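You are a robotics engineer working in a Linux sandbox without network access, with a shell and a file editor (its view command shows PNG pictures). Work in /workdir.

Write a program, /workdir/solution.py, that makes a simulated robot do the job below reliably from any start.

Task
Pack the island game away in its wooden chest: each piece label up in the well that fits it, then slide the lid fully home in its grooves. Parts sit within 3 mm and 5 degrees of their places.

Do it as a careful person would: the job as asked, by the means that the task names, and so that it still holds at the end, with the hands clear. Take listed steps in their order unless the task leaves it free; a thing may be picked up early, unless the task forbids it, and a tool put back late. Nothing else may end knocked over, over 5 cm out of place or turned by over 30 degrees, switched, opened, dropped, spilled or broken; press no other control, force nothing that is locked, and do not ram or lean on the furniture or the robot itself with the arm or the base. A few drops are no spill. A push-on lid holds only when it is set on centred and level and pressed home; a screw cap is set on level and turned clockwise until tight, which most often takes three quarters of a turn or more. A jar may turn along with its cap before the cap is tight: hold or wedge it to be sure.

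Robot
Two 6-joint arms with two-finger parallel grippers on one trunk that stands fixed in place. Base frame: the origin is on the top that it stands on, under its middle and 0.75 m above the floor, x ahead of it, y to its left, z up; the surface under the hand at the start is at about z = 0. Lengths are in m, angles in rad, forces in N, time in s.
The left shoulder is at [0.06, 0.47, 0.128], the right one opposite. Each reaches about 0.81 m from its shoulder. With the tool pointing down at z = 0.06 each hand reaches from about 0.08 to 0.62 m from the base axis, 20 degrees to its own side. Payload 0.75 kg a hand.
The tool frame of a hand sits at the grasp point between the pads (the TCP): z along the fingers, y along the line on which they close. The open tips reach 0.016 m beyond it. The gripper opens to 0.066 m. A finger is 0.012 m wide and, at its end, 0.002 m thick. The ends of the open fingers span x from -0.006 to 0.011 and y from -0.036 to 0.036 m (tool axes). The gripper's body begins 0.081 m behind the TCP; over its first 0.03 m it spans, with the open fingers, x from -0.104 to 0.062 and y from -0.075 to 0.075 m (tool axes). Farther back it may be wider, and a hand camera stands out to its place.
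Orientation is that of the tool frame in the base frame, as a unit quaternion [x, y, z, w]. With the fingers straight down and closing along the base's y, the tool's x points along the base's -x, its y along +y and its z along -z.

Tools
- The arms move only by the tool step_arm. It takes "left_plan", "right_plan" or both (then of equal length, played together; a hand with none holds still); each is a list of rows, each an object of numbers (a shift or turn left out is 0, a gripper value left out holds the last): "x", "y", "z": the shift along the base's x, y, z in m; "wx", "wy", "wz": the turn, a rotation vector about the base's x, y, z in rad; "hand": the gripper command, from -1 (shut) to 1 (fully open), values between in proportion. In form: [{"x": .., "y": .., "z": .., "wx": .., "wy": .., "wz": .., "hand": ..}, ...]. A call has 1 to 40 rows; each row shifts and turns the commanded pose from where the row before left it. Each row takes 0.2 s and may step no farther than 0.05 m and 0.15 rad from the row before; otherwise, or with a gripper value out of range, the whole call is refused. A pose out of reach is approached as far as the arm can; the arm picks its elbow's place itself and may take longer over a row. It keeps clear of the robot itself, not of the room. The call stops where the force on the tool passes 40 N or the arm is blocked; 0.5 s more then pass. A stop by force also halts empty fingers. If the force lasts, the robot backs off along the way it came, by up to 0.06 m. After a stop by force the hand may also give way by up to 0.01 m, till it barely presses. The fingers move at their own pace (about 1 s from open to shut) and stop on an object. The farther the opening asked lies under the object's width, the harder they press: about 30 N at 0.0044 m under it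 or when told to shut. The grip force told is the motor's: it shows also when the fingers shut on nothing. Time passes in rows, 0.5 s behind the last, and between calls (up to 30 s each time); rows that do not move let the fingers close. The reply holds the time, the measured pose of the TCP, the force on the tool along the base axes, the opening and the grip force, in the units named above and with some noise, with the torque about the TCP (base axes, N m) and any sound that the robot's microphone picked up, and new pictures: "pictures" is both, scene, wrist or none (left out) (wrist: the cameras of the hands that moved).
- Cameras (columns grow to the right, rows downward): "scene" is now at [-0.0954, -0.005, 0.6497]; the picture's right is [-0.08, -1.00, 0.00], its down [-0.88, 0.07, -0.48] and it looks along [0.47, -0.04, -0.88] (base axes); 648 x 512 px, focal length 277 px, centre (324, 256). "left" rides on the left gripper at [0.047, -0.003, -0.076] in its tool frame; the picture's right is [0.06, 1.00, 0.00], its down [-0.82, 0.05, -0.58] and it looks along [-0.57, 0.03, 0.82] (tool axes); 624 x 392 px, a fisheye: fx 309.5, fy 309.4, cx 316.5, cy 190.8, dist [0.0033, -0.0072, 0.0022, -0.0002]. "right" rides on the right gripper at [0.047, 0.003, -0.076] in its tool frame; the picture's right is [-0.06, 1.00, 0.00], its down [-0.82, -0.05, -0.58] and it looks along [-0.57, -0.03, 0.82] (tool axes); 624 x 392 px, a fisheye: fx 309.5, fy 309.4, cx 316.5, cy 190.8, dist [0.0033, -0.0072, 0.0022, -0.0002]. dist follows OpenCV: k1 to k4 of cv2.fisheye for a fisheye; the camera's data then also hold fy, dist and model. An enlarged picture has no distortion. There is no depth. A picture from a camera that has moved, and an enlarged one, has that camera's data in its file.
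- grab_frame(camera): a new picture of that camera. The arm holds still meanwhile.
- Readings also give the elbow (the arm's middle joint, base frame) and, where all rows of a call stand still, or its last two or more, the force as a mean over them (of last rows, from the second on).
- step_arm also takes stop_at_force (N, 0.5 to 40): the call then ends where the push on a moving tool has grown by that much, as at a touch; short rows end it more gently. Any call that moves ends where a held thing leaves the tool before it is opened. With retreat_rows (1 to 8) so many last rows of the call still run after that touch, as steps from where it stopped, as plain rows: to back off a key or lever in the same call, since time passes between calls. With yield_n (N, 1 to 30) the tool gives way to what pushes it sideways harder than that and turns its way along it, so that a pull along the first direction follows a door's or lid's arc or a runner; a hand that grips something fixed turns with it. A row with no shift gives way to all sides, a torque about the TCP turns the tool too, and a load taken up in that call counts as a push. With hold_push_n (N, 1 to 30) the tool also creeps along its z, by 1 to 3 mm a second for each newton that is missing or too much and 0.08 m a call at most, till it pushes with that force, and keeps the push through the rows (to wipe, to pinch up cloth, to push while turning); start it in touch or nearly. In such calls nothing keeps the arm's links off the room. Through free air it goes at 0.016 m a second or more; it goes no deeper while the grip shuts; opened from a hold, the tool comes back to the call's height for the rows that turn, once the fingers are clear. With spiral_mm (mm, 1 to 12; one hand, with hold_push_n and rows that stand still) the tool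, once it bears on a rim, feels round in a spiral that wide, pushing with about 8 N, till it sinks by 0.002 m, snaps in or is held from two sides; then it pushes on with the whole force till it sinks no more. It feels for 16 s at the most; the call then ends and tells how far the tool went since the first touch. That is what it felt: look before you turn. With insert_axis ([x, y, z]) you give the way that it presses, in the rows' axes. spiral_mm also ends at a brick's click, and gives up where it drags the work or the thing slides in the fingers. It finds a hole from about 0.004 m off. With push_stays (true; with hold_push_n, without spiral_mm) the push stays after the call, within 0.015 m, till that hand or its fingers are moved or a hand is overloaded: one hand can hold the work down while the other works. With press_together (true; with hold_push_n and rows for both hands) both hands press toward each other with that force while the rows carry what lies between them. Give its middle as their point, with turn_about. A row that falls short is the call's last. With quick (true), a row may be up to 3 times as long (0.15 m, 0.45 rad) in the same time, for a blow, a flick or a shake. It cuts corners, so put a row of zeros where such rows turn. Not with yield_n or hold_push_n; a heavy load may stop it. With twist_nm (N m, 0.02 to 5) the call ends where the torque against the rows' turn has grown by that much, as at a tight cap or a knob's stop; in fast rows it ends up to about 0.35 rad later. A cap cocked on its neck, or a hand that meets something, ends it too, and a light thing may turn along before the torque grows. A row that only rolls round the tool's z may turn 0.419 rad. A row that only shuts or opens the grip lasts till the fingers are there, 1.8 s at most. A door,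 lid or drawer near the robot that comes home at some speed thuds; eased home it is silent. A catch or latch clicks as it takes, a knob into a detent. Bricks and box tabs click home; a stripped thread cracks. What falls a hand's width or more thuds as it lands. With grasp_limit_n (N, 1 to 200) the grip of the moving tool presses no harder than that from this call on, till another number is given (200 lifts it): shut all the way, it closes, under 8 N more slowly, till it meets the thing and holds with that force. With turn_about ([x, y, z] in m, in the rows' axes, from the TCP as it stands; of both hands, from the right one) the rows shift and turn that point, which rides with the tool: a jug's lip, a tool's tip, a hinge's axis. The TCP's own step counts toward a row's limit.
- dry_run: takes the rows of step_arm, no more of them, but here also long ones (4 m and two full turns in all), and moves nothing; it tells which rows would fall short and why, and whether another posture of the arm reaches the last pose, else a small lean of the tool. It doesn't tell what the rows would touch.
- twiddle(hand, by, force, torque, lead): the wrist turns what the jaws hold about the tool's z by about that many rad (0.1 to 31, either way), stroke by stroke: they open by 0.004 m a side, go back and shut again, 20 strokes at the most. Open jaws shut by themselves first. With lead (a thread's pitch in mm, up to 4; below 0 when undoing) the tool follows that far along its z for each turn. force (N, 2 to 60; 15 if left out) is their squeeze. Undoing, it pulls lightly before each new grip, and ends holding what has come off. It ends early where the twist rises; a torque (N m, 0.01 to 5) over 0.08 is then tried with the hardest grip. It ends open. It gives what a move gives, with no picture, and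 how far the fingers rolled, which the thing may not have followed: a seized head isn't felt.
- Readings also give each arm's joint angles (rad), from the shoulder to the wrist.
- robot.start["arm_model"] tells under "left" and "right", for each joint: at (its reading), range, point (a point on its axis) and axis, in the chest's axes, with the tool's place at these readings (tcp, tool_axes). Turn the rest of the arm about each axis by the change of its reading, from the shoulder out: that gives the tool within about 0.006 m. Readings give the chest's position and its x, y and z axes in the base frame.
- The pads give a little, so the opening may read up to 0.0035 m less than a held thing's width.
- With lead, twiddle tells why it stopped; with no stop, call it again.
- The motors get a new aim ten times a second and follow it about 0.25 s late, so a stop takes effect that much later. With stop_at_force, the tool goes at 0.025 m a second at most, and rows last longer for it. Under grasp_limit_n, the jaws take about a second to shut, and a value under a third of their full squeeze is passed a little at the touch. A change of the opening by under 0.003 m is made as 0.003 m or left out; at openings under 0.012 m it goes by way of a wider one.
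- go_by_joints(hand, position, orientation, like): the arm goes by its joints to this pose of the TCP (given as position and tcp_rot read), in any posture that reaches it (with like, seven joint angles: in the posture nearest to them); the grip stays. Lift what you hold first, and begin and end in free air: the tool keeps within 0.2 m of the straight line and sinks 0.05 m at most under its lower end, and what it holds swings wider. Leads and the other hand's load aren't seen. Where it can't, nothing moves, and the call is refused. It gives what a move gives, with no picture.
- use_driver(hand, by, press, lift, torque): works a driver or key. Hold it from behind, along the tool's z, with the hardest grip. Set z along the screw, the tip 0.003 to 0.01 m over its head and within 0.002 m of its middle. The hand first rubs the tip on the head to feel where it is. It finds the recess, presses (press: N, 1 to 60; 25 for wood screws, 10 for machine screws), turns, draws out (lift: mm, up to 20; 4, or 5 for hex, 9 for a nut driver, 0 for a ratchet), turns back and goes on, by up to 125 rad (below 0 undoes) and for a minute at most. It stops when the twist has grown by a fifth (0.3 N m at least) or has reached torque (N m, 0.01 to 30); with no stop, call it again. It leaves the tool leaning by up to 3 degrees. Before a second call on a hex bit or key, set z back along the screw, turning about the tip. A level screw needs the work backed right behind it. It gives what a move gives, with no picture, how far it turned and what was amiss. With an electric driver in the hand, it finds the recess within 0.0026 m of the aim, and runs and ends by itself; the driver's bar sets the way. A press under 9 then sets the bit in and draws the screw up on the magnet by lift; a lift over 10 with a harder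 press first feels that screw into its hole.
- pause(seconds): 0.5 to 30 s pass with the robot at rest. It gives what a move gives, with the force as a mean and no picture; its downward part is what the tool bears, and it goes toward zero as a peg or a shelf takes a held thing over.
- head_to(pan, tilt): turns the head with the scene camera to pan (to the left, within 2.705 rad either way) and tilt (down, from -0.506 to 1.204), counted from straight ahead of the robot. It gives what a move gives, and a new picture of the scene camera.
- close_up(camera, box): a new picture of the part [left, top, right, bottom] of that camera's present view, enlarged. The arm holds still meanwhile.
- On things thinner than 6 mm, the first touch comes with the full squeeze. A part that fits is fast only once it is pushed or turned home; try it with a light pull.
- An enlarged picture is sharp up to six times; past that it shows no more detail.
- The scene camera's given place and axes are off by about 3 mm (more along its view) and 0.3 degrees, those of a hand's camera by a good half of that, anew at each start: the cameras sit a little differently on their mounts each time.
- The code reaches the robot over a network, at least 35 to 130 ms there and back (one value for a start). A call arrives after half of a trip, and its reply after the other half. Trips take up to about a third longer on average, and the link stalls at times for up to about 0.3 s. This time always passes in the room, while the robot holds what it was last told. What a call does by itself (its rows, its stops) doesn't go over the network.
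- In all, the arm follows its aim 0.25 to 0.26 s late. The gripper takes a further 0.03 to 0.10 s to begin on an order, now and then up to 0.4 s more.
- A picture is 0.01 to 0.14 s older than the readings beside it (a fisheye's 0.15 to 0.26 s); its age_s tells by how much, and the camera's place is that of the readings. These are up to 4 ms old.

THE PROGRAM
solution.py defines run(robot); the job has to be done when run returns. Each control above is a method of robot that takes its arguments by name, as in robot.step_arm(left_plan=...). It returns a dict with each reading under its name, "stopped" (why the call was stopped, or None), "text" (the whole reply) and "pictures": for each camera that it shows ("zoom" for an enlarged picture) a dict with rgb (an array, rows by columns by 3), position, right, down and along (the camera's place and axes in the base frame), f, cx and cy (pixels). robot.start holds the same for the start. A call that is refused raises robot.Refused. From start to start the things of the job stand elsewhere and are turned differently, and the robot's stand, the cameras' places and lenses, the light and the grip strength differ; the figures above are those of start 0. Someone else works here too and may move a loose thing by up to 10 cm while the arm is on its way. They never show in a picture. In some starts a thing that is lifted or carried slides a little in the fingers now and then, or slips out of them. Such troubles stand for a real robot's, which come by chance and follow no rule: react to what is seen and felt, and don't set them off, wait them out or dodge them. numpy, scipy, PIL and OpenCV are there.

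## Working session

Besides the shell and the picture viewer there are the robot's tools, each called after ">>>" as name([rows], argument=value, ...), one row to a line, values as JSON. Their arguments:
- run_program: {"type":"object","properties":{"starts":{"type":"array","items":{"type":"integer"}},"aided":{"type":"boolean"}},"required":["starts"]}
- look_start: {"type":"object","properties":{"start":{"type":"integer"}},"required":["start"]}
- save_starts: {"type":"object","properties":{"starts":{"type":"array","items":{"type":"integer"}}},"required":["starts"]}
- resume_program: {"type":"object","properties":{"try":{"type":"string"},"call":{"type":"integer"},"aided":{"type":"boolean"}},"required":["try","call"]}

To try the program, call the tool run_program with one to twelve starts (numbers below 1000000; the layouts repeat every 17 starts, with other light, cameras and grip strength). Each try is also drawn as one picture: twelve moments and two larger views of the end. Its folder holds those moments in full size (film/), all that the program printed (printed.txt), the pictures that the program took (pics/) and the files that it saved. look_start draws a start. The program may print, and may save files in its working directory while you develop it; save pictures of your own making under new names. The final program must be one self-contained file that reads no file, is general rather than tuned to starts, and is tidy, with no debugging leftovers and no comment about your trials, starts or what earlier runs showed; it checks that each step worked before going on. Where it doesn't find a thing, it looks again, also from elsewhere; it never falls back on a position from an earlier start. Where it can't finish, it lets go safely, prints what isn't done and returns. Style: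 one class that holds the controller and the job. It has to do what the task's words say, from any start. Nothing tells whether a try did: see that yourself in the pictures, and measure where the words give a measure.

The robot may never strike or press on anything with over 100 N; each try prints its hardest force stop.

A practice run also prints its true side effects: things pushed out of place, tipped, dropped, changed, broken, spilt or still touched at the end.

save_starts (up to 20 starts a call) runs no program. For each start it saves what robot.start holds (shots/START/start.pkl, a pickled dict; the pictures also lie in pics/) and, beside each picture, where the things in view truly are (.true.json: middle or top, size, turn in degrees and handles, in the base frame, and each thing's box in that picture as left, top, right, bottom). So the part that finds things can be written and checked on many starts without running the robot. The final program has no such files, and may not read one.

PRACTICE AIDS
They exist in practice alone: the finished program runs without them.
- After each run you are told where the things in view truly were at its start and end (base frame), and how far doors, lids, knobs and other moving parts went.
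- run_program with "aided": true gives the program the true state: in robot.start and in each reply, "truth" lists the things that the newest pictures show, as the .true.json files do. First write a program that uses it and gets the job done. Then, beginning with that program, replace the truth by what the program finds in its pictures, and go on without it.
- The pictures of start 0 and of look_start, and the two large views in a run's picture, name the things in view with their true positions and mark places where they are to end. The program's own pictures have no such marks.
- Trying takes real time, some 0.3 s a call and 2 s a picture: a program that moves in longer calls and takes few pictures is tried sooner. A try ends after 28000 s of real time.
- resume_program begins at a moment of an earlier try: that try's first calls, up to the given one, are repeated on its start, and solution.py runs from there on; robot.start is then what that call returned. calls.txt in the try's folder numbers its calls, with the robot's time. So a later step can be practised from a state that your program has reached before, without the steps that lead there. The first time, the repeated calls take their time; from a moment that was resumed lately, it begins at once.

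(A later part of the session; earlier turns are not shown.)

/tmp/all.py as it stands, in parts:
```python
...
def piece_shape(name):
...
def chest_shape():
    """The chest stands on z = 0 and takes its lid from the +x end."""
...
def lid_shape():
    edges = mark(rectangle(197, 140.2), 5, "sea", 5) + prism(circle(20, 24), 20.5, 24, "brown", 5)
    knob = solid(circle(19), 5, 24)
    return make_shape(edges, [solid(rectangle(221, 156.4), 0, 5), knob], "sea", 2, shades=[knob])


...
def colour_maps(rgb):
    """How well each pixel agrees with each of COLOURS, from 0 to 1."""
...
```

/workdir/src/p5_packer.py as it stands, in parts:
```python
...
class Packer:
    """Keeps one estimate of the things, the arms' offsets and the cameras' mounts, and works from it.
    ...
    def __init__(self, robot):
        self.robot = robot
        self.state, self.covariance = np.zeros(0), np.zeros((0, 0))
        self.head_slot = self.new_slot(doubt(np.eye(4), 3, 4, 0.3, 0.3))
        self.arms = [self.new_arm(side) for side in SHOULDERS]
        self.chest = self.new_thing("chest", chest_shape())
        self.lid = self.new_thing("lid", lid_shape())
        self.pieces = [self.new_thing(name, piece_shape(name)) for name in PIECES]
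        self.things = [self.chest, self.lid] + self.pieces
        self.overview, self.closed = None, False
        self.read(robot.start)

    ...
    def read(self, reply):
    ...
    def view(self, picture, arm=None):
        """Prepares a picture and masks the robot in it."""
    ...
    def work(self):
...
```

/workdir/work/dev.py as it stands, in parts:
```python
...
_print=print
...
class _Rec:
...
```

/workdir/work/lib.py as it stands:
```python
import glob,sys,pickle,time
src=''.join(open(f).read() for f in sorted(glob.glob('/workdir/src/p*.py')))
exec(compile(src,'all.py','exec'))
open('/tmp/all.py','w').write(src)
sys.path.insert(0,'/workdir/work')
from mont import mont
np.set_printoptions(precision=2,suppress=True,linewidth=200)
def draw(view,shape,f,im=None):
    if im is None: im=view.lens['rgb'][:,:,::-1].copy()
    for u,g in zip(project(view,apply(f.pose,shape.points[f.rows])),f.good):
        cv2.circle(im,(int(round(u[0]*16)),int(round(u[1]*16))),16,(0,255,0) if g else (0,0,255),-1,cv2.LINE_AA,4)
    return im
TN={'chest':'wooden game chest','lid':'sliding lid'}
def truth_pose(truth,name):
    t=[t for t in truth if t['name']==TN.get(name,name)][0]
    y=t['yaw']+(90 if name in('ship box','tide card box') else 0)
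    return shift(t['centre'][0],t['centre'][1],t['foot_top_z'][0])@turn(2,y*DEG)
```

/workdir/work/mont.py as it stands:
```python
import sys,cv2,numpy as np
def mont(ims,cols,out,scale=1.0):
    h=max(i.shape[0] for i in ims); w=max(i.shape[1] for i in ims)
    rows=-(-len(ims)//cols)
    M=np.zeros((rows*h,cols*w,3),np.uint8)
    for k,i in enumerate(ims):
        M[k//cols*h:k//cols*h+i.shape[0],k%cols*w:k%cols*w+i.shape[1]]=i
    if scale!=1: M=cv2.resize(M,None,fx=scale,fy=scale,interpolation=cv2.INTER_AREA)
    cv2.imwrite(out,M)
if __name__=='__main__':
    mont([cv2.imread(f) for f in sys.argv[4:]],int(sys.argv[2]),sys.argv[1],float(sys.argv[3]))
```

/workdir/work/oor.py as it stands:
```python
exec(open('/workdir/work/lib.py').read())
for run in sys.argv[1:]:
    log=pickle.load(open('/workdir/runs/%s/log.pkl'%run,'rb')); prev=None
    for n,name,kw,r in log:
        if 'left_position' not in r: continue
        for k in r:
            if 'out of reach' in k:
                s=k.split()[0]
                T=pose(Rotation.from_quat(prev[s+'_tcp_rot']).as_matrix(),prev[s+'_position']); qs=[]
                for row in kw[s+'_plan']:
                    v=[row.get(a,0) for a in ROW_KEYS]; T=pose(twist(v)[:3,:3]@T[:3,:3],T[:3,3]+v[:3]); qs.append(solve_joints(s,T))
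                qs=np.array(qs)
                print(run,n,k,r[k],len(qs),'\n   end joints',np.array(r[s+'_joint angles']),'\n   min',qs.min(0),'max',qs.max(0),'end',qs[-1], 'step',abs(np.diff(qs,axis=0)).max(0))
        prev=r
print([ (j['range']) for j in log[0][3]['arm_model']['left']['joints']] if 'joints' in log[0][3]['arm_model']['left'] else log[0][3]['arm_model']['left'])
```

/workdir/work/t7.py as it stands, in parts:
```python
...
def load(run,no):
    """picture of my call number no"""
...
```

>>> run_program(starts=[0,3,9,6], aided=true)

```text
start 0: the program ran to its end; ended at 659 s after 309 calls; force stops 0; side effects: none; picture: runs/016_start0/film.png
truly, at the start (base frame, m): wooden game chest middle [0.325, -0.043, 0.032], turned -91.0 degrees; map tile box middle [0.572, 0.059, 0.02], turned -177.0 degrees; dice cup middle [0.159, 0.19, 0.022], turned 34.0 degrees; sand timer middle [0.007, -0.151, 0.022], turned -1.0 degrees; ship box middle [0.343, 0.315, 0.023], turned 171.0 degrees; tide card box middle [0.552, 0.335, 0.022], turned -167.0 degrees; pawn box middle [0.254, 0.191, 0.022], turned -111.0 degrees; coin tin middle [0.252, -0.354, 0.021], turned 16.0 degrees; sliding lid middle [0.413, -0.346, 0.017], turned -70.0 degrees; parts tray middle [0.34, 0.245, 0.006], turned -90.0 degrees; parts tray middle [0.368, -0.363, 0.006], turned -70.0 degrees
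truly, at the end (base frame, m): wooden game chest middle [0.325, -0.037, 0.032], turned -92.0 degrees; map tile box middle [0.363, 0.011, 0.026], turned 88.0 degrees; dice cup middle [0.36, -0.108, 0.028], turned 2.0 degrees; sand timer middle [0.363, -0.058, 0.028], turned -15.0 degrees; ship box middle [0.293, 0.035, 0.024], turned -92.0 degrees; tide card box middle [0.294, -0.011, 0.028], turned -92.0 degrees; pawn box middle [0.29, -0.057, 0.023], turned -92.0 degrees; coin tin middle [0.289, -0.11, 0.022], turned 81.0 degrees; sliding lid middle [0.324, -0.039, 0.065], turned -92.0 degrees; orange walking shorts middle [0.397, -0.712, 0.028], its own corners (two of the hem, then the upper outer ends) [[0.434, -0.735, 0.001], [0.426, -0.641, 0.001], [0.44, -0.628, 0.044], [0.463, -0.754, 0.011]], the middle of its top edge [0.406, -0.629, 0.051], 22% lying open; folded shorts middle [0.122, -0.751, 0.024], turned -89.0 degrees; folded shorts middle [0.104, -0.765, 0.008], turned -91.0 degrees; parts tray middle [0.368, -0.363, 0.006], turned -70.0 degrees; parts tray middle [0.34, 0.245, 0.006], turned -90.0 degrees
the coin tin is not where it was
the lid is not seen in the hand
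the lid is not seen in the hand
the lid is not seen in the hand
the lid is not seen in the hand
the lid is not seen in the hand
The game is packed and the lid is home.
calls 309 real 793 s seated 7

start 3: the program ran to its end; ended at 551 s after 246 calls; force stops 0; side effects: none; picture: runs/016_start3/film.png
truly, at the start (base frame, m): wooden game chest middle [0.301, -0.041, 0.032], turned -89.0 degrees; map tile box middle [0.443, 0.353, 0.025], turned -93.0 degrees; dice cup middle [0.33, 0.363, 0.027], turned -128.0 degrees; sand timer middle [0.087, -0.304, 0.022], turned -31.0 degrees; ship box middle [0.271, 0.185, 0.023], turned -135.0 degrees; tide card box middle [0.233, 0.358, 0.027], turned -161.0 degrees; pawn box middle [0.181, 0.28, 0.017], turned 170.0 degrees; coin tin middle [0.277, -0.427, 0.021], turned -43.0 degrees; sliding lid middle [0.409, -0.34, 0.017], turned -86.0 degrees; parts tray middle [0.35, 0.264, 0.006], turned -89.0 degrees; parts tray middle [0.361, -0.343, 0.006], turned -86.0 degrees
truly, at the end (base frame, m): wooden game chest middle [0.304, -0.041, 0.032], turned -89.0 degrees; map tile box middle [0.34, 0.01, 0.026], turned -89.0 degrees; dice cup middle [0.34, -0.111, 0.028], turned 56.0 degrees; sand timer middle [0.343, -0.061, 0.028], turned -44.0 degrees; ship box middle [0.27, 0.03, 0.024], turned 91.0 degrees; tide card box middle [0.272, -0.016, 0.028], turned -89.0 degrees; pawn box middle [0.269, -0.063, 0.023], turned -89.0 degrees; coin tin middle [0.27, -0.116, 0.022], turned -6.0 degrees; sliding lid middle [0.305, -0.043, 0.065], turned -89.0 degrees; orange walking shorts middle [0.397, -0.712, 0.028], its own corners (two of the hem, then the upper outer ends) [[0.434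, -0.735, 0.001], [0.426, -0.641, 0.001], [0.44, -0.628, 0.044], [0.463, -0.754, 0.011]], the middle of its top edge [0.406, -0.629, 0.051], 22% lying open; folded shorts middle [0.122, -0.751, 0.024], turned -89.0 degrees; folded shorts middle [0.104, -0.766, 0.008], turned -91.0 degrees; parts tray middle [0.361, -0.343, 0.006], turned -86.0 degrees; parts tray middle [0.35, 0.264, 0.006], turned -89.0 degrees
the coin tin is not where it was
the coin tin is not where it was
the coin tin is not seen in the hand
The game is packed and the lid is home.
calls 246 real 682 s seated 7

start 9: the program ran to its end; ended at 505 s after 197 calls; force stops 0; side effects: none; picture: runs/016_start9/film.png
truly, at the start (base frame, m): wooden game chest middle [0.355, 0.044, 0.032], turned 93.0 degrees; map tile box middle [0.169, -0.067, 0.02], turned -175.0 degrees; dice cup middle [0.131, 0.087, 0.022], turned 60.0 degrees; sand timer middle [0.506, 0.266, 0.022], turned 53.0 degrees; ship box middle [0.357, -0.208, 0.023], turned 119.0 degrees; tide card box middle [0.185, -0.221, 0.027], turned -121.0 degrees; pawn box middle [0.309, -0.331, 0.022], turned 120.0 degrees; coin tin middle [0.401, 0.43, 0.021], turned 21.0 degrees; sliding lid middle [0.256, 0.349, 0.017], turned 87.0 degrees; parts tray middle [0.288, -0.274, 0.006], turned 84.0 degrees; parts tray middle [0.304, 0.346, 0.006], turned 87.0 degrees
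truly, at the end (base frame, m): wooden game chest middle [0.357, 0.046, 0.032], turned 93.0 degrees; map tile box middle [0.322, -0.006, 0.026], turned -87.0 degrees; dice cup middle [0.318, 0.114, 0.028], turned 97.0 degrees; sand timer middle [0.317, 0.064, 0.028], turned 11.0 degrees; ship box middle [0.392, -0.024, 0.024], turned 93.0 degrees; tide card box middle [0.388, 0.022, 0.028], turned 93.0 degrees; pawn box middle [0.389, 0.068, 0.023], turned -177.0 degrees; coin tin middle [0.386, 0.121, 0.022], turned -63.0 degrees; sliding lid middle [0.256, 0.349, 0.017], turned 87.0 degrees; orange walking shorts middle [0.253, 0.712, 0.028], its own corners (two of the hem, then the upper outer ends) [[0.215, 0.735, 0.001], [0.224, 0.641, 0.001], [0.21, 0.628, 0.044], [0.187, 0.754, 0.011]], the middle of its top edge [0.244, 0.629, 0.051], 22% lying open; folded shorts middle [0.527, 0.751, 0.024], turned 91.0 degrees; parts tray middle [0.304, 0.346, 0.006], turned 87.0 degrees; folded shorts middle [0.546, 0.766, 0.008], turned 89.0 degrees; parts tray middle [0.288, -0.274, 0.006], turned 84.0 degrees
the pawn box is not seen sitting in its well
left hand out of reach, approached as far as the arm can
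the pawn box is not seen sitting in its well
the pawn box is not seen sitting in its well
the pawn box is not seen sitting in its well
Not done: the pawn box is not in its well; the lid is not home
calls 197 real 598 s seated 6

start 6: the program ran to its end; ended at 551 s after 285 calls; force stops 0; side effects: none; picture: runs/016_start6/film.png
truly, at the start (base frame, m): wooden game chest middle [0.269, -0.033, 0.032], turned -85.0 degrees; map tile box middle [0.521, 0.036, 0.02], turned -19.0 degrees; dice cup middle [0.164, 0.251, 0.022], turned -7.0 degrees; sand timer middle [0.143, -0.252, 0.022], turned 144.0 degrees; ship box middle [0.448, 0.314, 0.023], turned -127.0 degrees; tide card box middle [0.561, 0.341, 0.022], turned 14.0 degrees; pawn box middle [0.43, 0.205, 0.022], turned -131.0 degrees; coin tin middle [0.288, -0.226, 0.021], turned 59.0 degrees; sliding lid middle [0.425, -0.357, 0.017], turned -98.0 degrees; parts tray middle [0.34, 0.245, 0.006], turned -90.0 degrees; parts tray middle [0.377, -0.351, 0.006], turned -98.0 degrees
truly, at the end (base frame, m): wooden game chest middle [0.27, -0.03, 0.032], turned -85.0 degrees; map tile box middle [0.302, 0.022, 0.026], turned 95.0 degrees; dice cup middle [0.313, -0.097, 0.028], turned -2.0 degrees; sand timer middle [0.31, -0.047, 0.028], turned 136.0 degrees; ship box middle [0.232, 0.038, 0.024], turned 95.0 degrees; tide card box middle [0.237, -0.006, 0.028], turned 95.0 degrees; pawn box middle [0.238, -0.055, 0.023], turned -85.0 degrees; coin tin middle [0.243, -0.105, 0.022], turned 110.0 degrees; sliding lid middle [0.334, -0.354, 0.017], turned -96.0 degrees; orange walking shorts middle [0.397, -0.712, 0.028], its own corners (two of the hem, then the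 upper outer ends) [[0.434, -0.735, 0.001], [0.426, -0.641, 0.001], [0.44, -0.628, 0.044], [0.463, -0.754, 0.011]], the middle of its top edge [0.406, -0.629, 0.051], 22% lying open; folded shorts middle [0.122, -0.751, 0.024], turned -89.0 degrees; folded shorts middle [0.104, -0.766, 0.008], turned -91.0 degrees; parts tray middle [0.377, -0.351, 0.006], turned -98.0 degrees; parts tray middle [0.34, 0.245, 0.006], turned -90.0 degrees
the lid is not seen in the hand
the lid is not seen in the hand
the lid is not seen in the hand
the lid is not seen in the hand
the lid is not seen in the hand
the lid is not seen in the hand
the lid is not where it was
Not done: the lid is not home
calls 285 real 677 s seated 7
```

```bash
cd /workdir; for r in 016_start0 016_start6; do echo == $r; grep -n -E "lid|>>" runs/$r/dev.txt | cut -c1-190 | head -40; done; echo; grep -n -E "coin|>>" runs/016_start3/dev.txt | cut -c1-190 | head -30
```

```text
== 016_start0
1:#0 t0 SURVEY ['chest', 'lid', 'ship box', 'pawn box', 'coin tin', 'map tile box', 'dice cup', 'tide card box', 'sand timer']
3:#9 t13   see head lid  OK sup 0.96 con 0.45 n158 surp 0 inn [ 7.3 -3.6 -4.1] [ 0.2 -0.4 -5.7] vs truth [ 7.2  1.4 -1.1] tilt 0
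86:>> the coin tin is not where it was
285:#190 t472 PICK lid right lean 0 w 20 cost 0.1 onward 0.0 q [ 0.3  0.3  1.9 -0.1  1.  -0.1]
286:#191 t479   see right lid  OK sup 0.81 con 0.62 n76 surp 0 inn [-1.4  1.8  1.1] [-0.5 -0.3  0.1] vs truth [8.4 3.2 0.6] tilt 0
287:#192 t480   see right lid  OK sup 0.75 con 0.64 n71 surp 1 inn [ 0.1 -0.5  0.2] [ 0.2  0.2 -0. ] vs truth [8.9 2.4 0.7] tilt 0
289:#195 t487   see right lid held OK sup 0.76 con 0.62 n49 surp 2 inn [-0.4  0.8  1.7] [0.2 0.1 0.1] vs truth [8.7 2.9 0.6] tilt 1
291:#196 t495   see left lid held FAIL sup 0.91 con 0.13 n127 surp 2 inn [ 1.2 -0.2 -0.8] [ 0.6  0.4 -0.1] vs truth [9.7 3.3 1. ] tilt 1
292:#196 t495   see left lid held FAIL sup 0.91 con 0.13 n127 surp 2 inn [ 1.2 -0.2 -0.8] [ 0.6  0.4 -0.1] vs truth [9.7 3.3 1. ] tilt 1
293:>> the lid is not seen in the hand
294:#201 t502   see right lid held OK sup 0.79 con 0.62 n48 surp 24 inn [-0.5  0.3 -0.2] [0.1 0.  0. ] vs truth [9.1 3.6 0.5] tilt 1
296:#202 t505   see left lid held FAIL sup 0.92 con 0.13 n125 surp 1 inn [ 1.7 -0.5 -0.9] [0.4 0.4 0.1] vs truth [8.8 3.3 0.7] tilt 1
297:#202 t505   see left lid held FAIL sup 0.92 con 0.13 n125 surp 1 inn [ 1.7 -0.7 -0.9] [0.4 0.4 0.1] vs truth [8.8 3.3 0.7] tilt 1
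298:>> the lid is not seen in the hand
299:#207 t512   see right lid held OK sup 0.78 con 0.63 n50 surp 7 inn [0.2 0.2 0.3] [-0.1 -0.1 -0.1] vs truth [8.9 3.9 1. ] tilt 1
301:#208 t515   see left lid held FAIL sup 0.92 con 0.13 n126 surp 2 inn [ 2.1 -0.  -0.6] [ 0.5  0.5 -0. ] vs truth [8.2 3.5 1.3] tilt 0
302:#208 t515   see left lid held FAIL sup 0.92 con 0.13 n126 surp 2 inn [ 2.1 -0.1 -0.6] [ 0.5  0.5 -0. ] vs truth [8.2 3.5 1.3] tilt 0
303:>> the lid is not seen in the hand
304:#211 t520 SET DOWN lid
326:#237 t553 SURVEY ['lid']
327:#244 t555   see head lid  OK sup 0.96 con 0.50 n158 surp 0 inn [-3.  -4.  -1.8] [ 0.1 -0.2  5. ] vs truth [11.   1.9 -0.3] tilt 0
328:#244 t555 PICK lid right lean 0 w 20 cost 0.1 onward 0.0 q [ 0.3  0.3  1.9 -0.1  1.  -0.1]
329:#245 t563   see right lid  OK sup 0.85 con 0.61 n77 surp 0 inn [-1.3  0.8  0.8] [-0.8 -0.4  0.2] vs truth [9.9 2.7 0. ] tilt 0
330:#246 t565   see right lid  OK sup 0.75 con 0.64 n72 surp 0 inn [ 0.2 -0.2  0.4] [0.3 0.2 0. ] vs truth [10.5  2.6  0.1] tilt 0
332:#249 t571   see right lid held OK sup 0.75 con 0.61 n48 surp 2 inn [-1.1 -2.3  0. ] [-0.1 -0.4  0.1] vs truth [10.1  3.4  0.5] tilt 1
334:#250 t578   see left lid held FAIL sup 0.91 con 0.11 n125 surp 1 inn [ 0.1  0.1 -0.2] [0.5 0.3 0.2] vs truth [10.3  3.   0.1] tilt 1
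335:#250 t578   see left lid held FAIL sup 0.91 con 0.12 n125 surp 1 inn [ 0.1 -0.  -0.2] [0.5 0.3 0.2] vs truth [10.3  3.   0.1] tilt 1
336:>> the lid is not seen in the hand
337:#255 t586   see right lid held OK sup 0.77 con 0.63 n47 surp 6 inn [-0.3  0.4  0.2] [-0.3 -0.1  0.1] vs truth [9.9 3.8 0.2] tilt 1
339:#256 t589   see left lid held FAIL sup 0.90 con 0.11 n126 surp 1 inn [0.4 0.1 0.1] [0.4 0.4 0.3] vs truth [10.3  3.4  0.4] tilt 0
340:#256 t589   see left lid held FAIL sup 0.90 con 0.12 n126 surp 1 inn [0.4 0.  0.1] [0.4 0.4 0.3] vs truth [10.3  3.4  0.4] tilt 0
341:>> the lid is not seen in the hand
342:#261 t596   see right lid held OK sup 0.74 con 0.62 n48 surp 19 inn [-0.5  0.2  0. ] [-0.2 -0.1 -0. ] vs truth [9.2 4.  0.5] tilt 0
344:#262 t599   see left lid held FAIL sup 0.91 con 0.14 n125 surp 2 inn [ 0.9 -0.6 -0.2] [0.7 0.5 0.2] vs truth [9.6 3.9 0.6] tilt 0
345:#262 t599   see left lid held OK sup 0.91 con 0.15 n125 surp 2 inn [ 0.9 -0.8 -0.3] [0.7 0.5 0.2] vs truth [10.1  4.1  0.8] tilt 0
347:#264 t602   see left lid held OK sup 0.95 con 0.17 n124 surp 2 inn [-0.3 -1.1 -0.1] [0.4 0.1 0.2] vs truth [ 9.6  2.7 -0.2] tilt 0
352:#268 t605   see left lid held OK sup 0.93 con 0.20 n124 surp 1 inn [ 0.1 -1.  -0.3] [0.2 0.3 0. ] vs truth [9.6 2.2 0.2] tilt 0
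357:#272 t608   see left lid held OK sup 0.93 con 0.22 n123 surp 1 inn [-0.3 -0.2  0.1] [ 0.1  0.2 -0.1] vs truth [ 9.5  2.7 -0.5] tilt 0
362:#276 t611   see left lid held OK sup 0.94 con 0.25 n120 surp 2 inn [-0.5 -0.8 -0.2] [ 0.   0.2 -0. ] vs truth [ 9.2  2.7 -0.1] tilt 0
367:#280 t614   see left lid held OK sup 0.95 con 0.26 n121 surp 1 inn [-0.1 -0.6  0.2] [-0.1  0.1  0.1] vs truth [8.8 2.9 0.1] tilt 0
== 016_start6
1:#0 t0 SURVEY ['chest', 'lid', 'ship box', 'pawn box', 'coin tin', 'map tile box', 'dice cup', 'tide card box', 'sand timer']
3:#9 t14   see head lid  OK sup 0.96 con 0.57 n158 surp 0 inn [ 1.6 -7.9 -2.1] [-0.3 -0.3  1.4] vs truth [ 4.5 -4.9 -0.2] tilt 0
274:#172 t365 PICK lid right lean 0 w 20 cost 0.1 onward 0.0 q [0.3 0.3 1.9 0.1 0.9 0.4]
275:#173 t371   see right lid  OK sup 0.88 con 0.57 n76 surp 0 inn [-3.3 -1.  -0.3] [-0.7  0.3  0.1] vs truth [-0.2 -4.3 -0.8] tilt 0
276:#174 t373   see right lid  OK sup 0.74 con 0.60 n71 surp 0 inn [-0.3  0.3  0.2] [ 0.2 -0.1  0. ] vs truth [-0.7 -3.8 -0.7] tilt 0
278:#177 t380   see right lid held OK sup 0.85 con 0.54 n47 surp 0 inn [0.3 0.8 0.1] [ 0.6 -0.1 -0.1] vs truth [-0.  -2.7  1.7] tilt 0
280:#178 t388   see left lid held FAIL sup 0.89 con 0.09 n126 surp 1 inn [ 1.5 -0.8 -2.7] [0.2 0.3 0.2] vs truth [-0.2 -2.4  1.7] tilt 0
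281:#178 t388   see left lid held FAIL sup 0.89 con 0.10 n126 surp 2 inn [ 1.6 -1.1 -2.8] [0.2 0.3 0.2] vs truth [-0.2 -2.4  1.7] tilt 0
282:>> the lid is not seen in the hand
283:#183 t395   see right lid held OK sup 0.87 con 0.54 n49 surp 57 inn [-0.9 -0.3 -0. ] [0.2 0.1 0.1] vs truth [-1.  -2.3  1.4] tilt 0
285:#184 t398   see left lid held FAIL sup 0.89 con 0.10 n126 surp 1 inn [ 2.2 -1.1 -2.9] [-0.2 -0.   0.1] vs truth [-0.4 -2.4  1.9] tilt 0
286:#184 t398   see left lid held FAIL sup 0.89 con 0.11 n126 surp 2 inn [ 2.2 -1.4 -3. ] [-0.2  0.   0.1] vs truth [-0.4 -2.4  1.9] tilt 0
287:>> the lid is not seen in the hand
288:#189 t406   see right lid held OK sup 0.81 con 0.55 n47 surp 4 inn [ 0.3  0.  -0.1] [ 0.2  0.1 -0. ] vs truth [-0.6 -2.9  1.1] tilt 1
290:#190 t408   see left lid held FAIL sup 0.90 con 0.10 n125 surp 2 inn [ 2.5 -0.7 -2.6] [-0.2  0.2  0.2] vs truth [-0.8 -3.3  1.5] tilt 1
291:#190 t408   see left lid held FAIL sup 0.90 con 0.12 n125 surp 2 inn [ 2.6 -1.  -2.7] [-0.1  0.2  0.2] vs truth [-0.8 -3.3  1.5] tilt 1
292:>> the lid is not seen in the hand
293:#193 t413 SET DOWN lid
315:#219 t446 SURVEY ['lid']
316:#226 t448   see head lid  OK sup 0.93 con 0.55 n158 surp 0 inn [ 0.7 -1.2 -3.2] [ 0.  -0.2  1.7] vs truth [ 2.4 -4.2 -1.1] tilt 0
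317:#226 t448 PICK lid right lean 0 w 20 cost 0.1 onward 0.0 q [0.3 0.3 1.9 0.1 0.9 0.4]
318:#227 t456   see right lid  OK sup 0.86 con 0.58 n76 surp 0 inn [-2.7  0.5  0.3] [-0.2  0.  -0.1] vs truth [ 0.8 -3.8 -0.8] tilt 0
319:#228 t459   see right lid  OK sup 0.81 con 0.60 n72 surp 0 inn [ 0.2 -0.1  0. ] [0.1 0.1 0. ] vs truth [ 1.2 -3.9 -0.9] tilt 0
321:#231 t465   see right lid held OK sup 0.84 con 0.56 n46 surp 1 inn [ 0.6 -1.4  0. ] [ 0.6 -0.4  0.2] vs truth [ 0.8 -2.   1.8] tilt 0
323:#232 t472   see left lid held FAIL sup 0.89 con 0.10 n126 surp 1 inn [ 0.7 -1.1 -2.2] [-0.1  0.3  0.3] vs truth [ 1.2 -2.1  1.6] tilt 0
324:#232 t472   see left lid held FAIL sup 0.87 con 0.10 n126 surp 1 inn [ 0.7 -1.5 -2.3] [-0.1  0.3  0.3] vs truth [ 1.2 -2.1  1.6] tilt 0
325:>> the lid is not seen in the hand
326:#237 t480   see right lid held OK sup 0.84 con 0.56 n46 surp 4 inn [0.  0.2 0.4] [ 0.1 -0.   0.1] vs truth [ 0.7 -2.   1.1] tilt 0
328:#238 t483   see left lid held FAIL sup 0.91 con 0.10 n125 surp 1 inn [ 0.7 -1.2 -2.4] [-0.1  0.3  0.2] vs truth [ 0.1 -2.2  1.5] tilt 0
329:#238 t483   see left lid held FAIL sup 0.91 con 0.11 n125 surp 1 inn [ 0.7 -1.6 -2.5] [-0.1  0.3  0.2] vs truth [ 0.1 -2.2  1.5] tilt 0
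330:>> the lid is not seen in the hand
331:#243 t490   see right lid held OK sup 0.82 con 0.55 n46 surp 1 inn [ 0.  -0.  -0.1] [-0.1 -0.1  0. ] vs truth [ 0.9 -2.   1. ] tilt 0
333:#244 t493   see left lid held FAIL sup 0.88 con 0.09 n125 surp 1 inn [ 0.8 -1.1 -2.2] [-0.2  0.3  0.3] vs truth [ 0.5 -2.1  0.9] tilt 0
334:#244 t493   see left lid held FAIL sup 0.88 con 0.10 n125 surp 1 inn [ 0.8 -1.5 -2.3] [-0.1  0.3  0.3] vs truth [ 0.5 -2.1  0.9] tilt 0
335:>> the lid is not seen in the hand
336:#247 t497 SET DOWN lid
358:#273 t531 SURVEY ['lid']
359:#280 t533   see head lid  OK sup 0.96 con 0.57 n158 surp 0 inn [ 1.8  1.4 -3. ] [ 0.  -0.2  2.4] vs truth [ 2.4 -4.7 -1. ] tilt 0
360:#280 t533 PICK lid right lean 0 w 20 cost 0.1 onward 0.0 q [0.3 0.3 1.9 0.1 0.9 0.4]
361:#281 t541   see right lid  OK sup 0.88 con 0.57 n76 surp 0 inn [-1.2  0.5  0.3] [-0.3 -0.1 -0.1] vs truth [ 1.6 -4.3 -0.9] tilt 0

1:#0 t0 SURVEY ['chest', 'lid', 'ship box', 'pawn box', 'coin tin', 'map tile box', 'dice cup', 'tide card box', 'sand timer']
6:#9 t13   see head coin tin  OK sup 0.50 con 0.24 n112 surp 0 inn [ 1.9 -0.9  1.6] [-0.1 -0.   1.1] vs truth [ 0.2 -6.3 -2. ] tilt 0
79:#52 t120 PICK coin tin right lean -0 w 34 cost 0.3 onward 0.0 q [ 0.2 -0.2  2.5  0.   0.9 -0.1]
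80:#53 t125   see right coin tin  OK sup 0.73 con 0.44 n112 surp 5 inn [ 5.   3.9 -1.3] [-0.1  0.4  0.3] vs truth [ 0.4 -2.1 -4.1] tilt 0
81:#54 t127   see right coin tin  FAIL sup 0.16 con 0.10 n91 surp 872 inn [ 21.1 -10.6   0.1] [ 0.   0.1 -0.1] vs truth [ -7.6 -79.1  -4.1] tilt 0
82:#54 t127   see right coin tin  OK sup 0.50 con 0.18 n97 surp 0 inn [-4.9 11.7  1.7] [-0.1  0.1  0.8] vs truth [ 274.3 -127.9   -1.2] tilt 0
83:>> the coin tin is not where it was
84:#56 t130 PICK coin tin right lean -0 w 34 cost 0.3 onward 0.0 q [-0.   0.6  1.3  0.   1.3 -0.1]
85:#57 t135   see right coin tin  FAIL sup 0.06 con 0.04 n100 surp 14 inn [  8.6 -20.2   0.9] [-0.2 -0.3  0.2] vs truth [ 274.3 -127.9   -1.2] tilt 0
86:>> the coin tin is not where it was
91:#64 t163 IDENTIFY coin tin 4 False  
92:#64 t163 SURVEY ['coin tin']
93:#71 t175   see head coin tin  OK sup 0.52 con 0.19 n112 surp 0 inn [ 1.5  0.7 -0.4] [ 0.  -0.   1.4] vs truth [ 0.2 -2.3 -2.6] tilt 0
98:#76 t204   see right coin tin  OK sup 0.72 con 0.31 n112 surp 0 inn [-11.5   7.5  -4.3] [16.  22.5 -1.1] vs truth [ 5.6 -6.3  0.9] tilt 0
99:#76 t204   see right coin tin  OK sup 0.67 con 0.33 n112 surp 0 inn [-4.5 -0.2  2.5] [ 0.4  0.5 -0.6] vs truth [ 5.3 -6.2  1.7] tilt 0
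100:#76 t204   see head coin tin  OK sup 0.57 con 0.23 n112 surp 0 inn [-2.7  2.8 -6.3] [ 1.3 -0.3 -0.5] vs truth [ 3.9 -4.1 -2.7] tilt 0
101:#76 t204 IDENTIFY coin tin 4 True vs truth [ 3.9 -4.1 -2.7] tilt 0 est tilt 2
102:#76 t204 PICK coin tin right lean 1 w 34 cost 0.3 onward 0.0 q [ 0.5 -0.1  2.4 -0.   0.9  0. ]
103:#77 t221   see right coin tin  OK sup 0.75 con 0.49 n112 surp 0 inn [-1.  -0.9  0.4] [ 0.3  0.4 -0.2] vs truth [ 3.8 -3.9 -2.1] tilt 0
104:#78 t223   see right coin tin  OK sup 0.68 con 0.45 n112 surp 0 inn [-0.   0.  -0.1] [-0.1  0.2 -0.5] vs truth [ 3.8 -3.9 -2.3] tilt 0
106:#80 t227 INSERT coin tin release 0 q [1.  0.4 1.7 0.  1.1 1.8]
107:#81 t232   see right coin tin held OK sup 0.42 con 0.43 n78 surp 6 inn [-0.3  0.5  2.9] [-2.5  1.9 -0.3] vs truth [ 4.1 -5.4  4.6] tilt 3
109:#82 t235   see right coin tin held FAIL sup 0.40 con 0.45 n78 surp 232 inn [0.8 1.8 3.6] [ 2.9 -5.7  0.7] vs truth [ 2.1 -3.5 -1.2] tilt 4
110:#82 t235   see right coin tin held FAIL sup 0.40 con 0.47 n76 surp 251 inn [0.9 1.9 3.6] [ 3.  -5.7  2.7] vs truth [ 2.1 -3.5 -1.2] tilt 4
111:>> the coin tin is not seen in the hand
112:#84 t238 INSERT coin tin release 2 q [ 1.   0.4  1.7  0.1  1.1 -0.1]
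113:#85 t244   see right coin tin held OK sup 0.67 con 0.31 n80 surp 80 inn [-1.4  0.5 -0.5] [1.6 2.8 1. ] vs truth [ 4.  -3.4 -1.5] tilt 6
115:#86 t247   see right coin tin held OK sup 0.78 con 0.41 n80 surp 22 inn [-0.8 -0.  -0.1] [0.1 0.4 1.2] vs truth [ 2.9 -0.8 -2. ] tilt 1
120:#89 t250   see right coin tin held OK sup 0.73 con 0.45 n78 surp 3 inn [-0.1  0.1  0.3] [-0.1  0.2  0.1] vs truth [ 3.4 -1.1 -1.5] tilt 1
125:#92 t253   see right coin tin held OK sup 0.72 con 0.50 n62 surp 41 inn [ 0.   1.3 -0.8] [1.4 0.5 0.1] vs truth [ 3.7  0.4 -2.7] tilt 1
```

```bash
cd /workdir && grep -n -E "pawn|>>|REVIEW" runs/016_start9/dev.txt | cut -c1-200 | head -50; grep -n -E "coin|>>" runs/016_start0/dev.txt | cut -c1-190 | head -12
```

```text
1:#0 t0 SURVEY ['chest', 'lid', 'ship box', 'pawn box', 'coin tin', 'map tile box', 'dice cup', 'tide card box', 'sand timer']
5:#9 t13   see head pawn box  OK sup 0.77 con 0.46 n51 surp 0 inn [ 5.3  0.2 -0.4] [ 0.  -0.  44.4] vs truth [-1.8 -1.8 -2.4] tilt 0
41:#28 t66 PICK pawn box right lean 30 w 40 cost 1.6 onward 0.5 q [ 0.2  0.1  2.2  0.5  1.1 -2.2]
42:#29 t73   see right pawn box  OK sup 0.90 con 0.65 n47 surp 0 inn [2.6 0.4 3.6] [-0.4 -0.2  0.6] vs truth [-1.9 -0.8 -1.6] tilt 0
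43:#30 t75   see right pawn box  OK sup 0.86 con 0.63 n87 surp 1 inn [-0.9  0.5 -1. ] [-0.1 -0.   0. ] vs truth [-2.3 -0.4 -1.2] tilt 0
45:#32 t79 PUT DOWN pawn box [100.  181.8   0. ]
46:#33 t86   see right pawn box held OK sup 0.69 con 0.63 n76 surp 1 inn [-2.1  1.  -0.5] [0.4 0.3 0.4] vs truth [ 3.7  0.6 -3.5] tilt 2
47:#37 t92   see right pawn box  OK sup 0.91 con 0.65 n65 surp 0 inn [ 2.6  0.4 -3.1] [-0.6 -0.3 -0.3] vs truth [2.3 1.  0.1] tilt 0
49:#40 t110 PICK pawn box left lean 0 w 40 cost 0.4 onward 0.0 q [-1.5  0.   2.2  0.   0.9  0.2]
50:#41 t114   see left pawn box  OK sup 0.88 con 0.65 n92 surp 0 inn [-3.7 -1.1 -0.6] [-0.2  0.2  0.3] vs truth [-0.1  0.7 -0.2] tilt 0
51:#42 t116   see left pawn box  OK sup 0.91 con 0.69 n92 surp 3 inn [-0.4 -0.7  0.2] [-0.3  0.1 -0.2] vs truth [-0.5  0.9 -0.5] tilt 0
53:#44 t120 INSERT pawn box release 0 q [-0.9  0.7  1.2  0.   1.3 -0.9]
54:#45 t126   see left pawn box held OK sup 0.89 con 0.63 n80 surp 0 inn [-0.1 -0.2 -0.3] [ 0.1 -0.3  0.4] vs truth [ 0.2  4.1 -1.3] tilt 1
56:#46 t129   see left pawn box held OK sup 0.90 con 0.62 n79 surp 0 inn [-0.1 -0.  -0. ] [-0.   0.1 -0. ] vs truth [-0.2  1.7 -0.6] tilt 0
61:#49 t132   see left pawn box held OK sup 0.92 con 0.62 n69 surp 1 inn [-0.1 -0.1  0.1] [-0.1 -0.  -0. ] vs truth [ 0.4  1.2 -0.8] tilt 1
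66:#52 t135   see left pawn box held OK sup 0.93 con 0.62 n69 surp 5 inn [-0.3 -0.1  0. ] [-0.1  0.1  0. ] vs truth [-0.2  1.5 -0.1] tilt 1
71:#55 t138   see left pawn box held OK sup 0.92 con 0.61 n67 surp 1 inn [-0.1  0.1  0.2] [0.1 0.  0. ] vs truth [ 0.2  1.1 -0.5] tilt 0
76:#58 t141   see left pawn box held OK sup 0.91 con 0.61 n64 surp 7 inn [-0.  -0.4  0.2] [-0.1  0.  -0. ] vs truth [ 0.2  1.4 -1. ] tilt 0
80:#60 t144   see left pawn box held OK sup 0.93 con 0.61 n63 surp 4 inn [-0.  -0.3  0.1] [-0.1 -0.1 -0. ] vs truth [ 0.2  1.5 -0.4] tilt 0
84:#62 t147   see left pawn box  FAIL sup 0.48 con 0.37 n76 surp 8 inn [-1.3 -0.  -1.2] [ 0.   2.2 -0.1] vs truth [ 0.2  1.2 -0. ] tilt 0
85:>> the pawn box is not seen sitting in its well
86:>> left hand out of reach, approached as far as the arm can
91:#72 t180   see left pawn box  OK sup 0.86 con 0.64 n72 surp 0 inn [-0.2 -0.1  1.1] [-1.4  1.7  1.4] vs truth [0.5 1.7 1.5] tilt 0
92:#72 t180   see left pawn box  OK sup 0.92 con 0.64 n66 surp 0 inn [-1.5 -0.9 -1.7] [-0.6  0.4 -0.1] vs truth [-0.8  1.2 -0.2] tilt 0
93:#72 t180   see left pawn box  OK sup 0.90 con 0.69 n66 surp 0 inn [0.  0.1 0.3] [-0.1  0.3 -0.1] vs truth [-0.7  1.2 -0.1] tilt 0
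94:#72 t180   see head pawn box  OK sup 0.90 con 0.67 n66 surp 0 inn [-0.2 -0.2  0.2] [ 0.1  0.4 -0. ] vs truth [-0.8  1.2 -0.1] tilt 0
95:#72 t180 IDENTIFY pawn box 4 True vs truth [-0.8  1.2 -0.1] tilt 0 est tilt 0
266:#181 t413 REVIEW
269:#183 t420   see head pawn box  FAIL sup 0.45 con 0.29 n66 surp 8 inn [-0.5  0.  -1.3] [0.4 2.9 0.4] vs truth [-1.9  0.9 -0.1] tilt 0
270:>> the pawn box is not seen sitting in its well
280:#189 t450   see left pawn box  OK sup 0.91 con 0.64 n72 surp 0 inn [ 0.6 -0.3  1. ] [-0.3  0.2  2. ] vs truth [-1.2  0.7  0.8] tilt 0
281:#189 t450   see left pawn box  OK sup 0.90 con 0.62 n66 surp 0 inn [-1.3 -0.8 -1.4] [-0.5  0.5  0.1] vs truth [-2.3  0.3 -0.7] tilt 0
282:#189 t450   see left pawn box  OK sup 0.89 con 0.68 n66 surp 0 inn [0.  0.2 0.6] [-0.   0.3 -0.2] vs truth [-2.3  0.5 -0.4] tilt 0
283:#189 t450   see head pawn box  OK sup 0.89 con 0.68 n66 surp 0 inn [0.1 0.1 0.3] [ 0.   0.2 -0.1] vs truth [-2.2  0.5 -0.4] tilt 0
284:#189 t450 IDENTIFY pawn box 4 True vs truth [-2.2  0.5 -0.4] tilt 0 est tilt 0
285:#189 t450 REVIEW
288:#190 t450   see head pawn box  FAIL sup 0.48 con 0.35 n76 surp 11 inn [-0.3  0.3 -1.9] [1.  3.  1.1] vs truth [-1.6  0.9 -0.1] tilt 0
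289:>> the pawn box is not seen sitting in its well
299:#196 t493   see left pawn box  OK sup 0.84 con 0.62 n76 surp 0 inn [-1.1  0.2  0.9] [-0.4  3.9  1.4] vs truth [-1.1  0.8  0.8] tilt 0
300:#196 t493   see left pawn box  OK sup 0.90 con 0.60 n66 surp 0 inn [-1.1 -0.5 -1.4] [-0.3  0.2  0.1] vs truth [-2.2  0.5 -0.5] tilt 0
301:#196 t493   see left pawn box  OK sup 0.90 con 0.67 n66 surp 0 inn [0.  0.2 0.5] [-0.1  0.1 -0.1] vs truth [-2.1  0.6 -0.3] tilt 0
302:#196 t493   see head pawn box  OK sup 0.90 con 0.67 n66 surp 0 inn [ 0.  -0.   0.2] [-0.1  0.1 -0.1] vs truth [-2.1  0.6 -0.3] tilt 0
303:#196 t493 IDENTIFY pawn box 4 True vs truth [-2.1  0.6 -0.3] tilt 0 est tilt 0
304:#196 t493 REVIEW
307:#197 t493   see head pawn box  FAIL sup 0.42 con 0.29 n66 surp 2 inn [-0.1  0.2 -1. ] [1.  0.1 1. ] vs truth [-1.4  1.  -0.1] tilt 0
308:>> the pawn box is not seen sitting in its well
314:>> Not done: the pawn box is not in its well; the lid is not home
317:>> calls 197 real 598 s seated 6
1:#0 t0 SURVEY ['chest', 'lid', 'ship box', 'pawn box', 'coin tin', 'map tile box', 'dice cup', 'tide card box', 'sand timer']
6:#9 t13   see head coin tin  OK sup 0.48 con 0.47 n18 surp 0 inn [ 4.5 -3.5  2.3] [-0.1 -0.  -0.1] vs truth [179.2  26.4  -1.4] tilt 0
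84:#55 t122 PICK coin tin right lean -0 w 34 cost 0.3 onward 0.0 q [ 0.4  0.3  1.8 -0.1  1.1 -0.2]
85:#56 t127   see right coin tin  FAIL sup 0.15 con 0.11 n92 surp 30 inn [-13.9  13.8  -2.9] [-0.1  0.3  0.1] vs truth [183.4  26.5  -0.6] tilt 0
86:>> the coin tin is not where it was
91:#63 t156   see right coin tin  OK sup 0.54 con 0.21 n54 surp 0 inn [ 1.   3.1 -0.1] [7.7 1.1 0.3] vs truth [8.6 1.4 1.1] tilt 0
92:#63 t156   see head coin tin  OK sup 0.71 con 0.57 n67 surp 0 inn [-0.2  0.6 -2.4] [1.9 1.2 0.8] vs truth [ 8.6  1.8 -0.4] tilt 0
93:#63 t156 IDENTIFY coin tin 4 True vs truth [ 8.6  1.8 -0.4] tilt 0 est tilt 1
98:#68 t194   see right coin tin  OK sup 0.41 con 0.27 n112 surp 0 inn [4.1 2.7 9.8] [-2.9 -2.7 -0. ] vs truth [ 3.2  1.2 14.7] tilt 0
99:#68 t194   see right coin tin  OK sup 0.72 con 0.37 n112 surp 0 inn [-2.6 -1.8 -9.5] [ 3.8 -0.2 -0.1] vs truth [3.  1.4 4.2] tilt 0
100:#68 t194   see right coin tin  OK sup 0.68 con 0.38 n112 surp 0 inn [0.6 2.6 0.4] [ 0.1 -0.4 -0.9] vs truth [7.1 2.8 2.3] tilt 0
101:#68 t194   see head coin tin  OK sup 0.59 con 0.39 n112 surp 0 inn [ 1.7  0.8 -1.3] [ 0.4 -0.3  0.2] vs truth [7.  3.2 1.5] tilt 0
```

```bash
cd /workdir && python3 work/mont.py /tmp/m.png 2 1.0 runs/016_start6/v178.jpg runs/016_start0/v196.jpg runs/016_start3/v082.jpg runs/016_start3/v054.jpg; python3 work/oor.py 016_start9 | cut -c1-250 | head
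```

```text
016_start9 65 left hand out of reach, approached as far as the arm can row 27 (row 27: the arm is stretched; short by 0.003 m and 0.087 rad) 35 
   end joints [ 0.81  0.98  0.    0.26 -0.02  1.95 -1.75] 
   min [-0.9   0.65  0.67  0.03  1.47 -0.89] max [-0.79  0.8   1.03  0.05  1.65  2.24] end [-0.79  0.76  0.73  0.04  1.6   2.24] step [0.   0.04 0.07 0.   0.05 0.13]
{'at': [0.90076, 0.26983, 0.0, 1.22522, 0.0007, 1.65859, 0.89919], 'range': [[-3.05433, 3.05433], [-1.81514, 1.22173], [0.0, 0.0], [0.03491, 3.10669], [-3.05433, 3.05433], [-1.8326, 2.19911], [-3.05433, 3.05433]], 'point': [[0.06, 0.47, -0.048], [0.0
```

View /tmp/m.png

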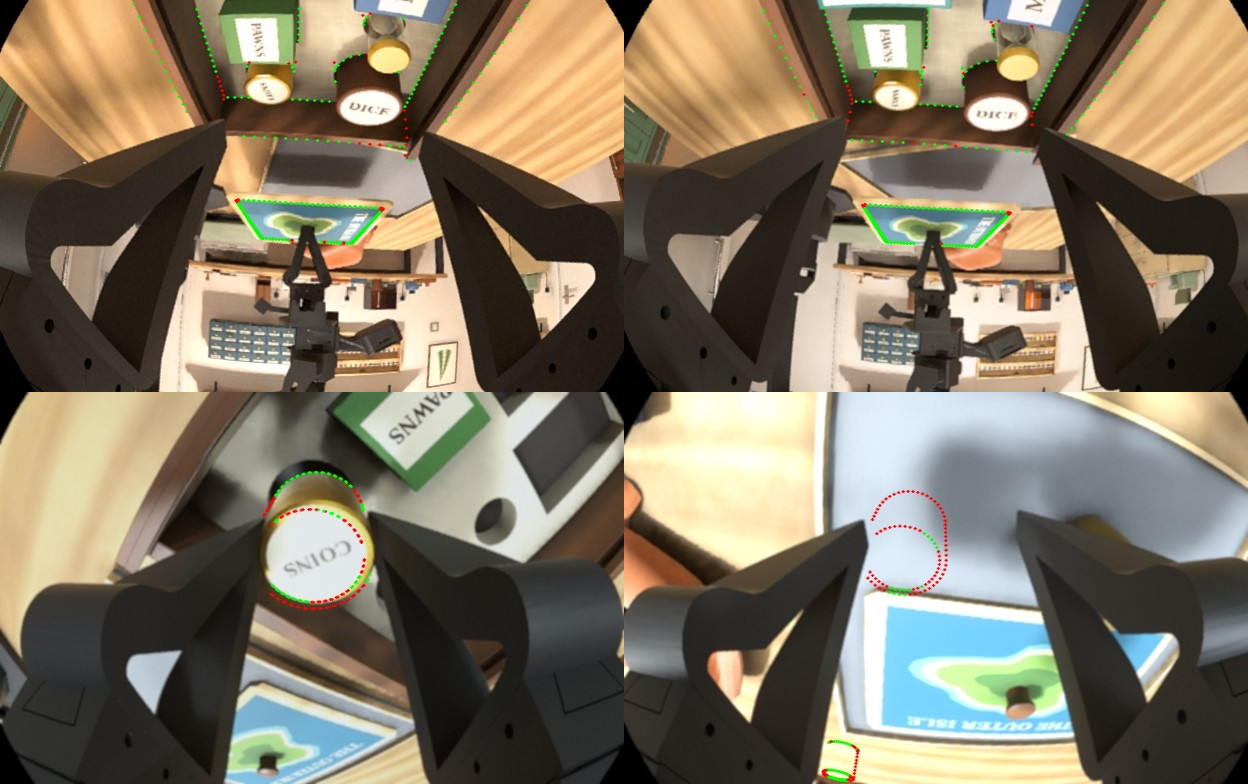

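```bash
cd /workdir && ls runs/016_start3/pics | head -24; ls runs/016_start3 | grep -v '^v' ; cat work/t7.py | head -20; head -12 runs/016_start3/calls.txt | cut -c1-160
```

```text
000_left.json
000_left.png
000_right.json
000_right.png
000_scene.json
000_scene.png
005_scene.json
005_scene.png
006_zoom.json
006_zoom.png
007_zoom.json
007_zoom.png
008_zoom.json
008_zoom.png
009_zoom.json
009_zoom.png
010_zoom.json
010_zoom.png
011_zoom.json
011_zoom.png
012_left.json
012_left.png
014_left.json
014_left.png
calls.txt
dev.txt
film
film.png
log.pkl
pics
printed.txt
solution.py
exec(open('/workdir/work/lib.py').read())
import json,copy
from scipy.optimize import minimize
def load(run,no):
    """picture of my call number no"""
    log=pickle.load(open('/workdir/runs/%s/log.pkl'%run,'rb'))
    e=[e for e in log if e[0]==no][0]; r=e[3]; cam=list(r['pictures'])[0]; pic=dict(r['pictures'][cam])
    for f in glob.glob('/workdir/runs/%s/pics/*_%s.json'%(run,cam)):
        j=json.load(open(f))
        if 'position' in j and np.allclose(j['position'],pic['position'],atol=6e-5) and np.allclose(j['along'],pic['along'],atol=2e-3):
            pic['rgb']=cv2.imread(f[:-4]+'png')[:,:,::-1].copy(); return r,cam,pic
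    raise Exception('no pic')
def scaled(shape,A):
    s=copy.copy(shape); s.points=shape.points@A.T; return s
if __name__=='__main__':
  ims=[]
  for run,no,name in (('011_start2',50,'pawn box'),('011_start0',244,'dice cup'),('011_start0',40,'pawn box'),('011_start2',25,'ship box')):
    r,cam,pic=load(run,no); view=make_view(pic)
    tool=pose(Rotation.from_quat(r[cam+'_tcp_rot']).as_matrix(),r[cam+'_position'])
    mask_out(view,[apply(inverse(view.pose)@tool,p) for p in finger_parts(r[cam+'_finger_gap'])],4)
1 6.1 s step_arm
2 12.2 s step_arm
3 13.3 s head_to
4 13.7 s close_up
5 14.0 s close_up
6 14.3 s close_up
7 14.6 s close_up
8 14.9 s close_up
9 15.3 s close_up
10 33.4 s step_arm
11 37.7 s step_arm
12 39.5 s step_arm
```

```bash
cd /workdir && cat > work/replay.py <<'E'
"""replay(run, upto) -> Dev packer fed with the logged replies; raises End at call upto"""
import os
exec(open('/workdir/work/lib.py').read())
os.makedirs('/tmp/replay%d'%os.getpid(),exist_ok=True); os.chdir('/tmp/replay%d'%os.getpid())
exec(open('/workdir/work/dev.py').read())
class End(BaseException): pass
class Replay:
    class Refused(Exception): pass
    def __init__(s,run,upto):
        s.log=pickle.load(open('/workdir/runs/%s/log.pkl'%run,'rb')); s.upto=upto; s.k=0; s.start=s.log[0][3]
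        files=[f for f in sorted(glob.glob('/workdir/runs/%s/pics/*.png'%run),key=lambda f:int(os.path.basename(f).split('_')[0])) if '/000_' not in f]
        for e in s.log[1:]:
            for cam,p in e[3]['pictures'].items():
                p['file']=files.pop(0); assert cam in p['file'],(cam,p['file'])
    def __getattr__(s,name):
        def call(**kw):
            s.k+=1
            if s.k>=min(s.upto+1,len(s.log)): raise End('end')
            n,nm,k0,r=s.log[s.k]
            if nm!=name or k0.get('pictures')!=kw.get('pictures'): raise End('diverged at %d: %s vs %s'%(n,nm,name))
            for p in r['pictures'].values(): p['rgb']=cv2.imread(p['file'])[:,:,::-1].copy()
            return r
        return call
def replay(run,upto=9999,cls=None):
    p=(cls or Dev)(_Rec(Replay(run,upto)))
    try: p.work()
    except End as e: _print(run,e)
    return p
def freeze(p,view,thing,slack):
    v=Record(**{k:x for k,x in vars(view).items() if k not in('rgb','maps','im')})
    st={k:x for k,x in vars(p).items() if k not in('robot','overview','lastfit')}
    return pickle.dumps((st,v,thing.name,slack,p.robot.n,dict(p.robot.truth)))
def thaw(b):
    st,v,name,slack,n,truth=pickle.loads(b); p=Packer.__new__(Packer); vars(p).update(st)
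    v.rgb=v.lens['rgb'].astype(np.float32); v.maps=colour_maps(v.rgb)
    p.chest.shape,p.lid.shape=chest_shape(),lid_shape()
    for t in p.pieces: t.shape=piece_shape(t.name)
    return p,v,[t for t in p.things if t.name==name][0],slack,n,truth
E
cat > work/t12.py <<'E'
exec(open('/workdir/work/replay.py').read())
run_=sys.argv[1]; out=[]
class D(Dev):
    def match(s,view,thing,slack):
        f=super().match(view,thing,slack)
        if view.arm and (thing.name=='coin tin' or not f or f.support<0.6) and np.ndim(slack): out.append(freeze(s,view,thing,slack))
        return f
p=replay(run_,cls=D); pickle.dump(out,open('/workdir/runs/%s/weak.pkl'%run_,'wb')); _print(len(out))
E
export OMP_NUM_THREADS=1; time (python3 work/t12.py 016_start3 > /tmp/a.txt 2>&1 & python3 work/t12.py 016_start0 > /tmp/b.txt 2>&1; wait); tail -5 /tmp/a.txt /tmp/b.txt
```

```text
real	1m50.735s
user	3m24.635s
sys	0m1.520s
tail: option used in invalid context -- 5
```

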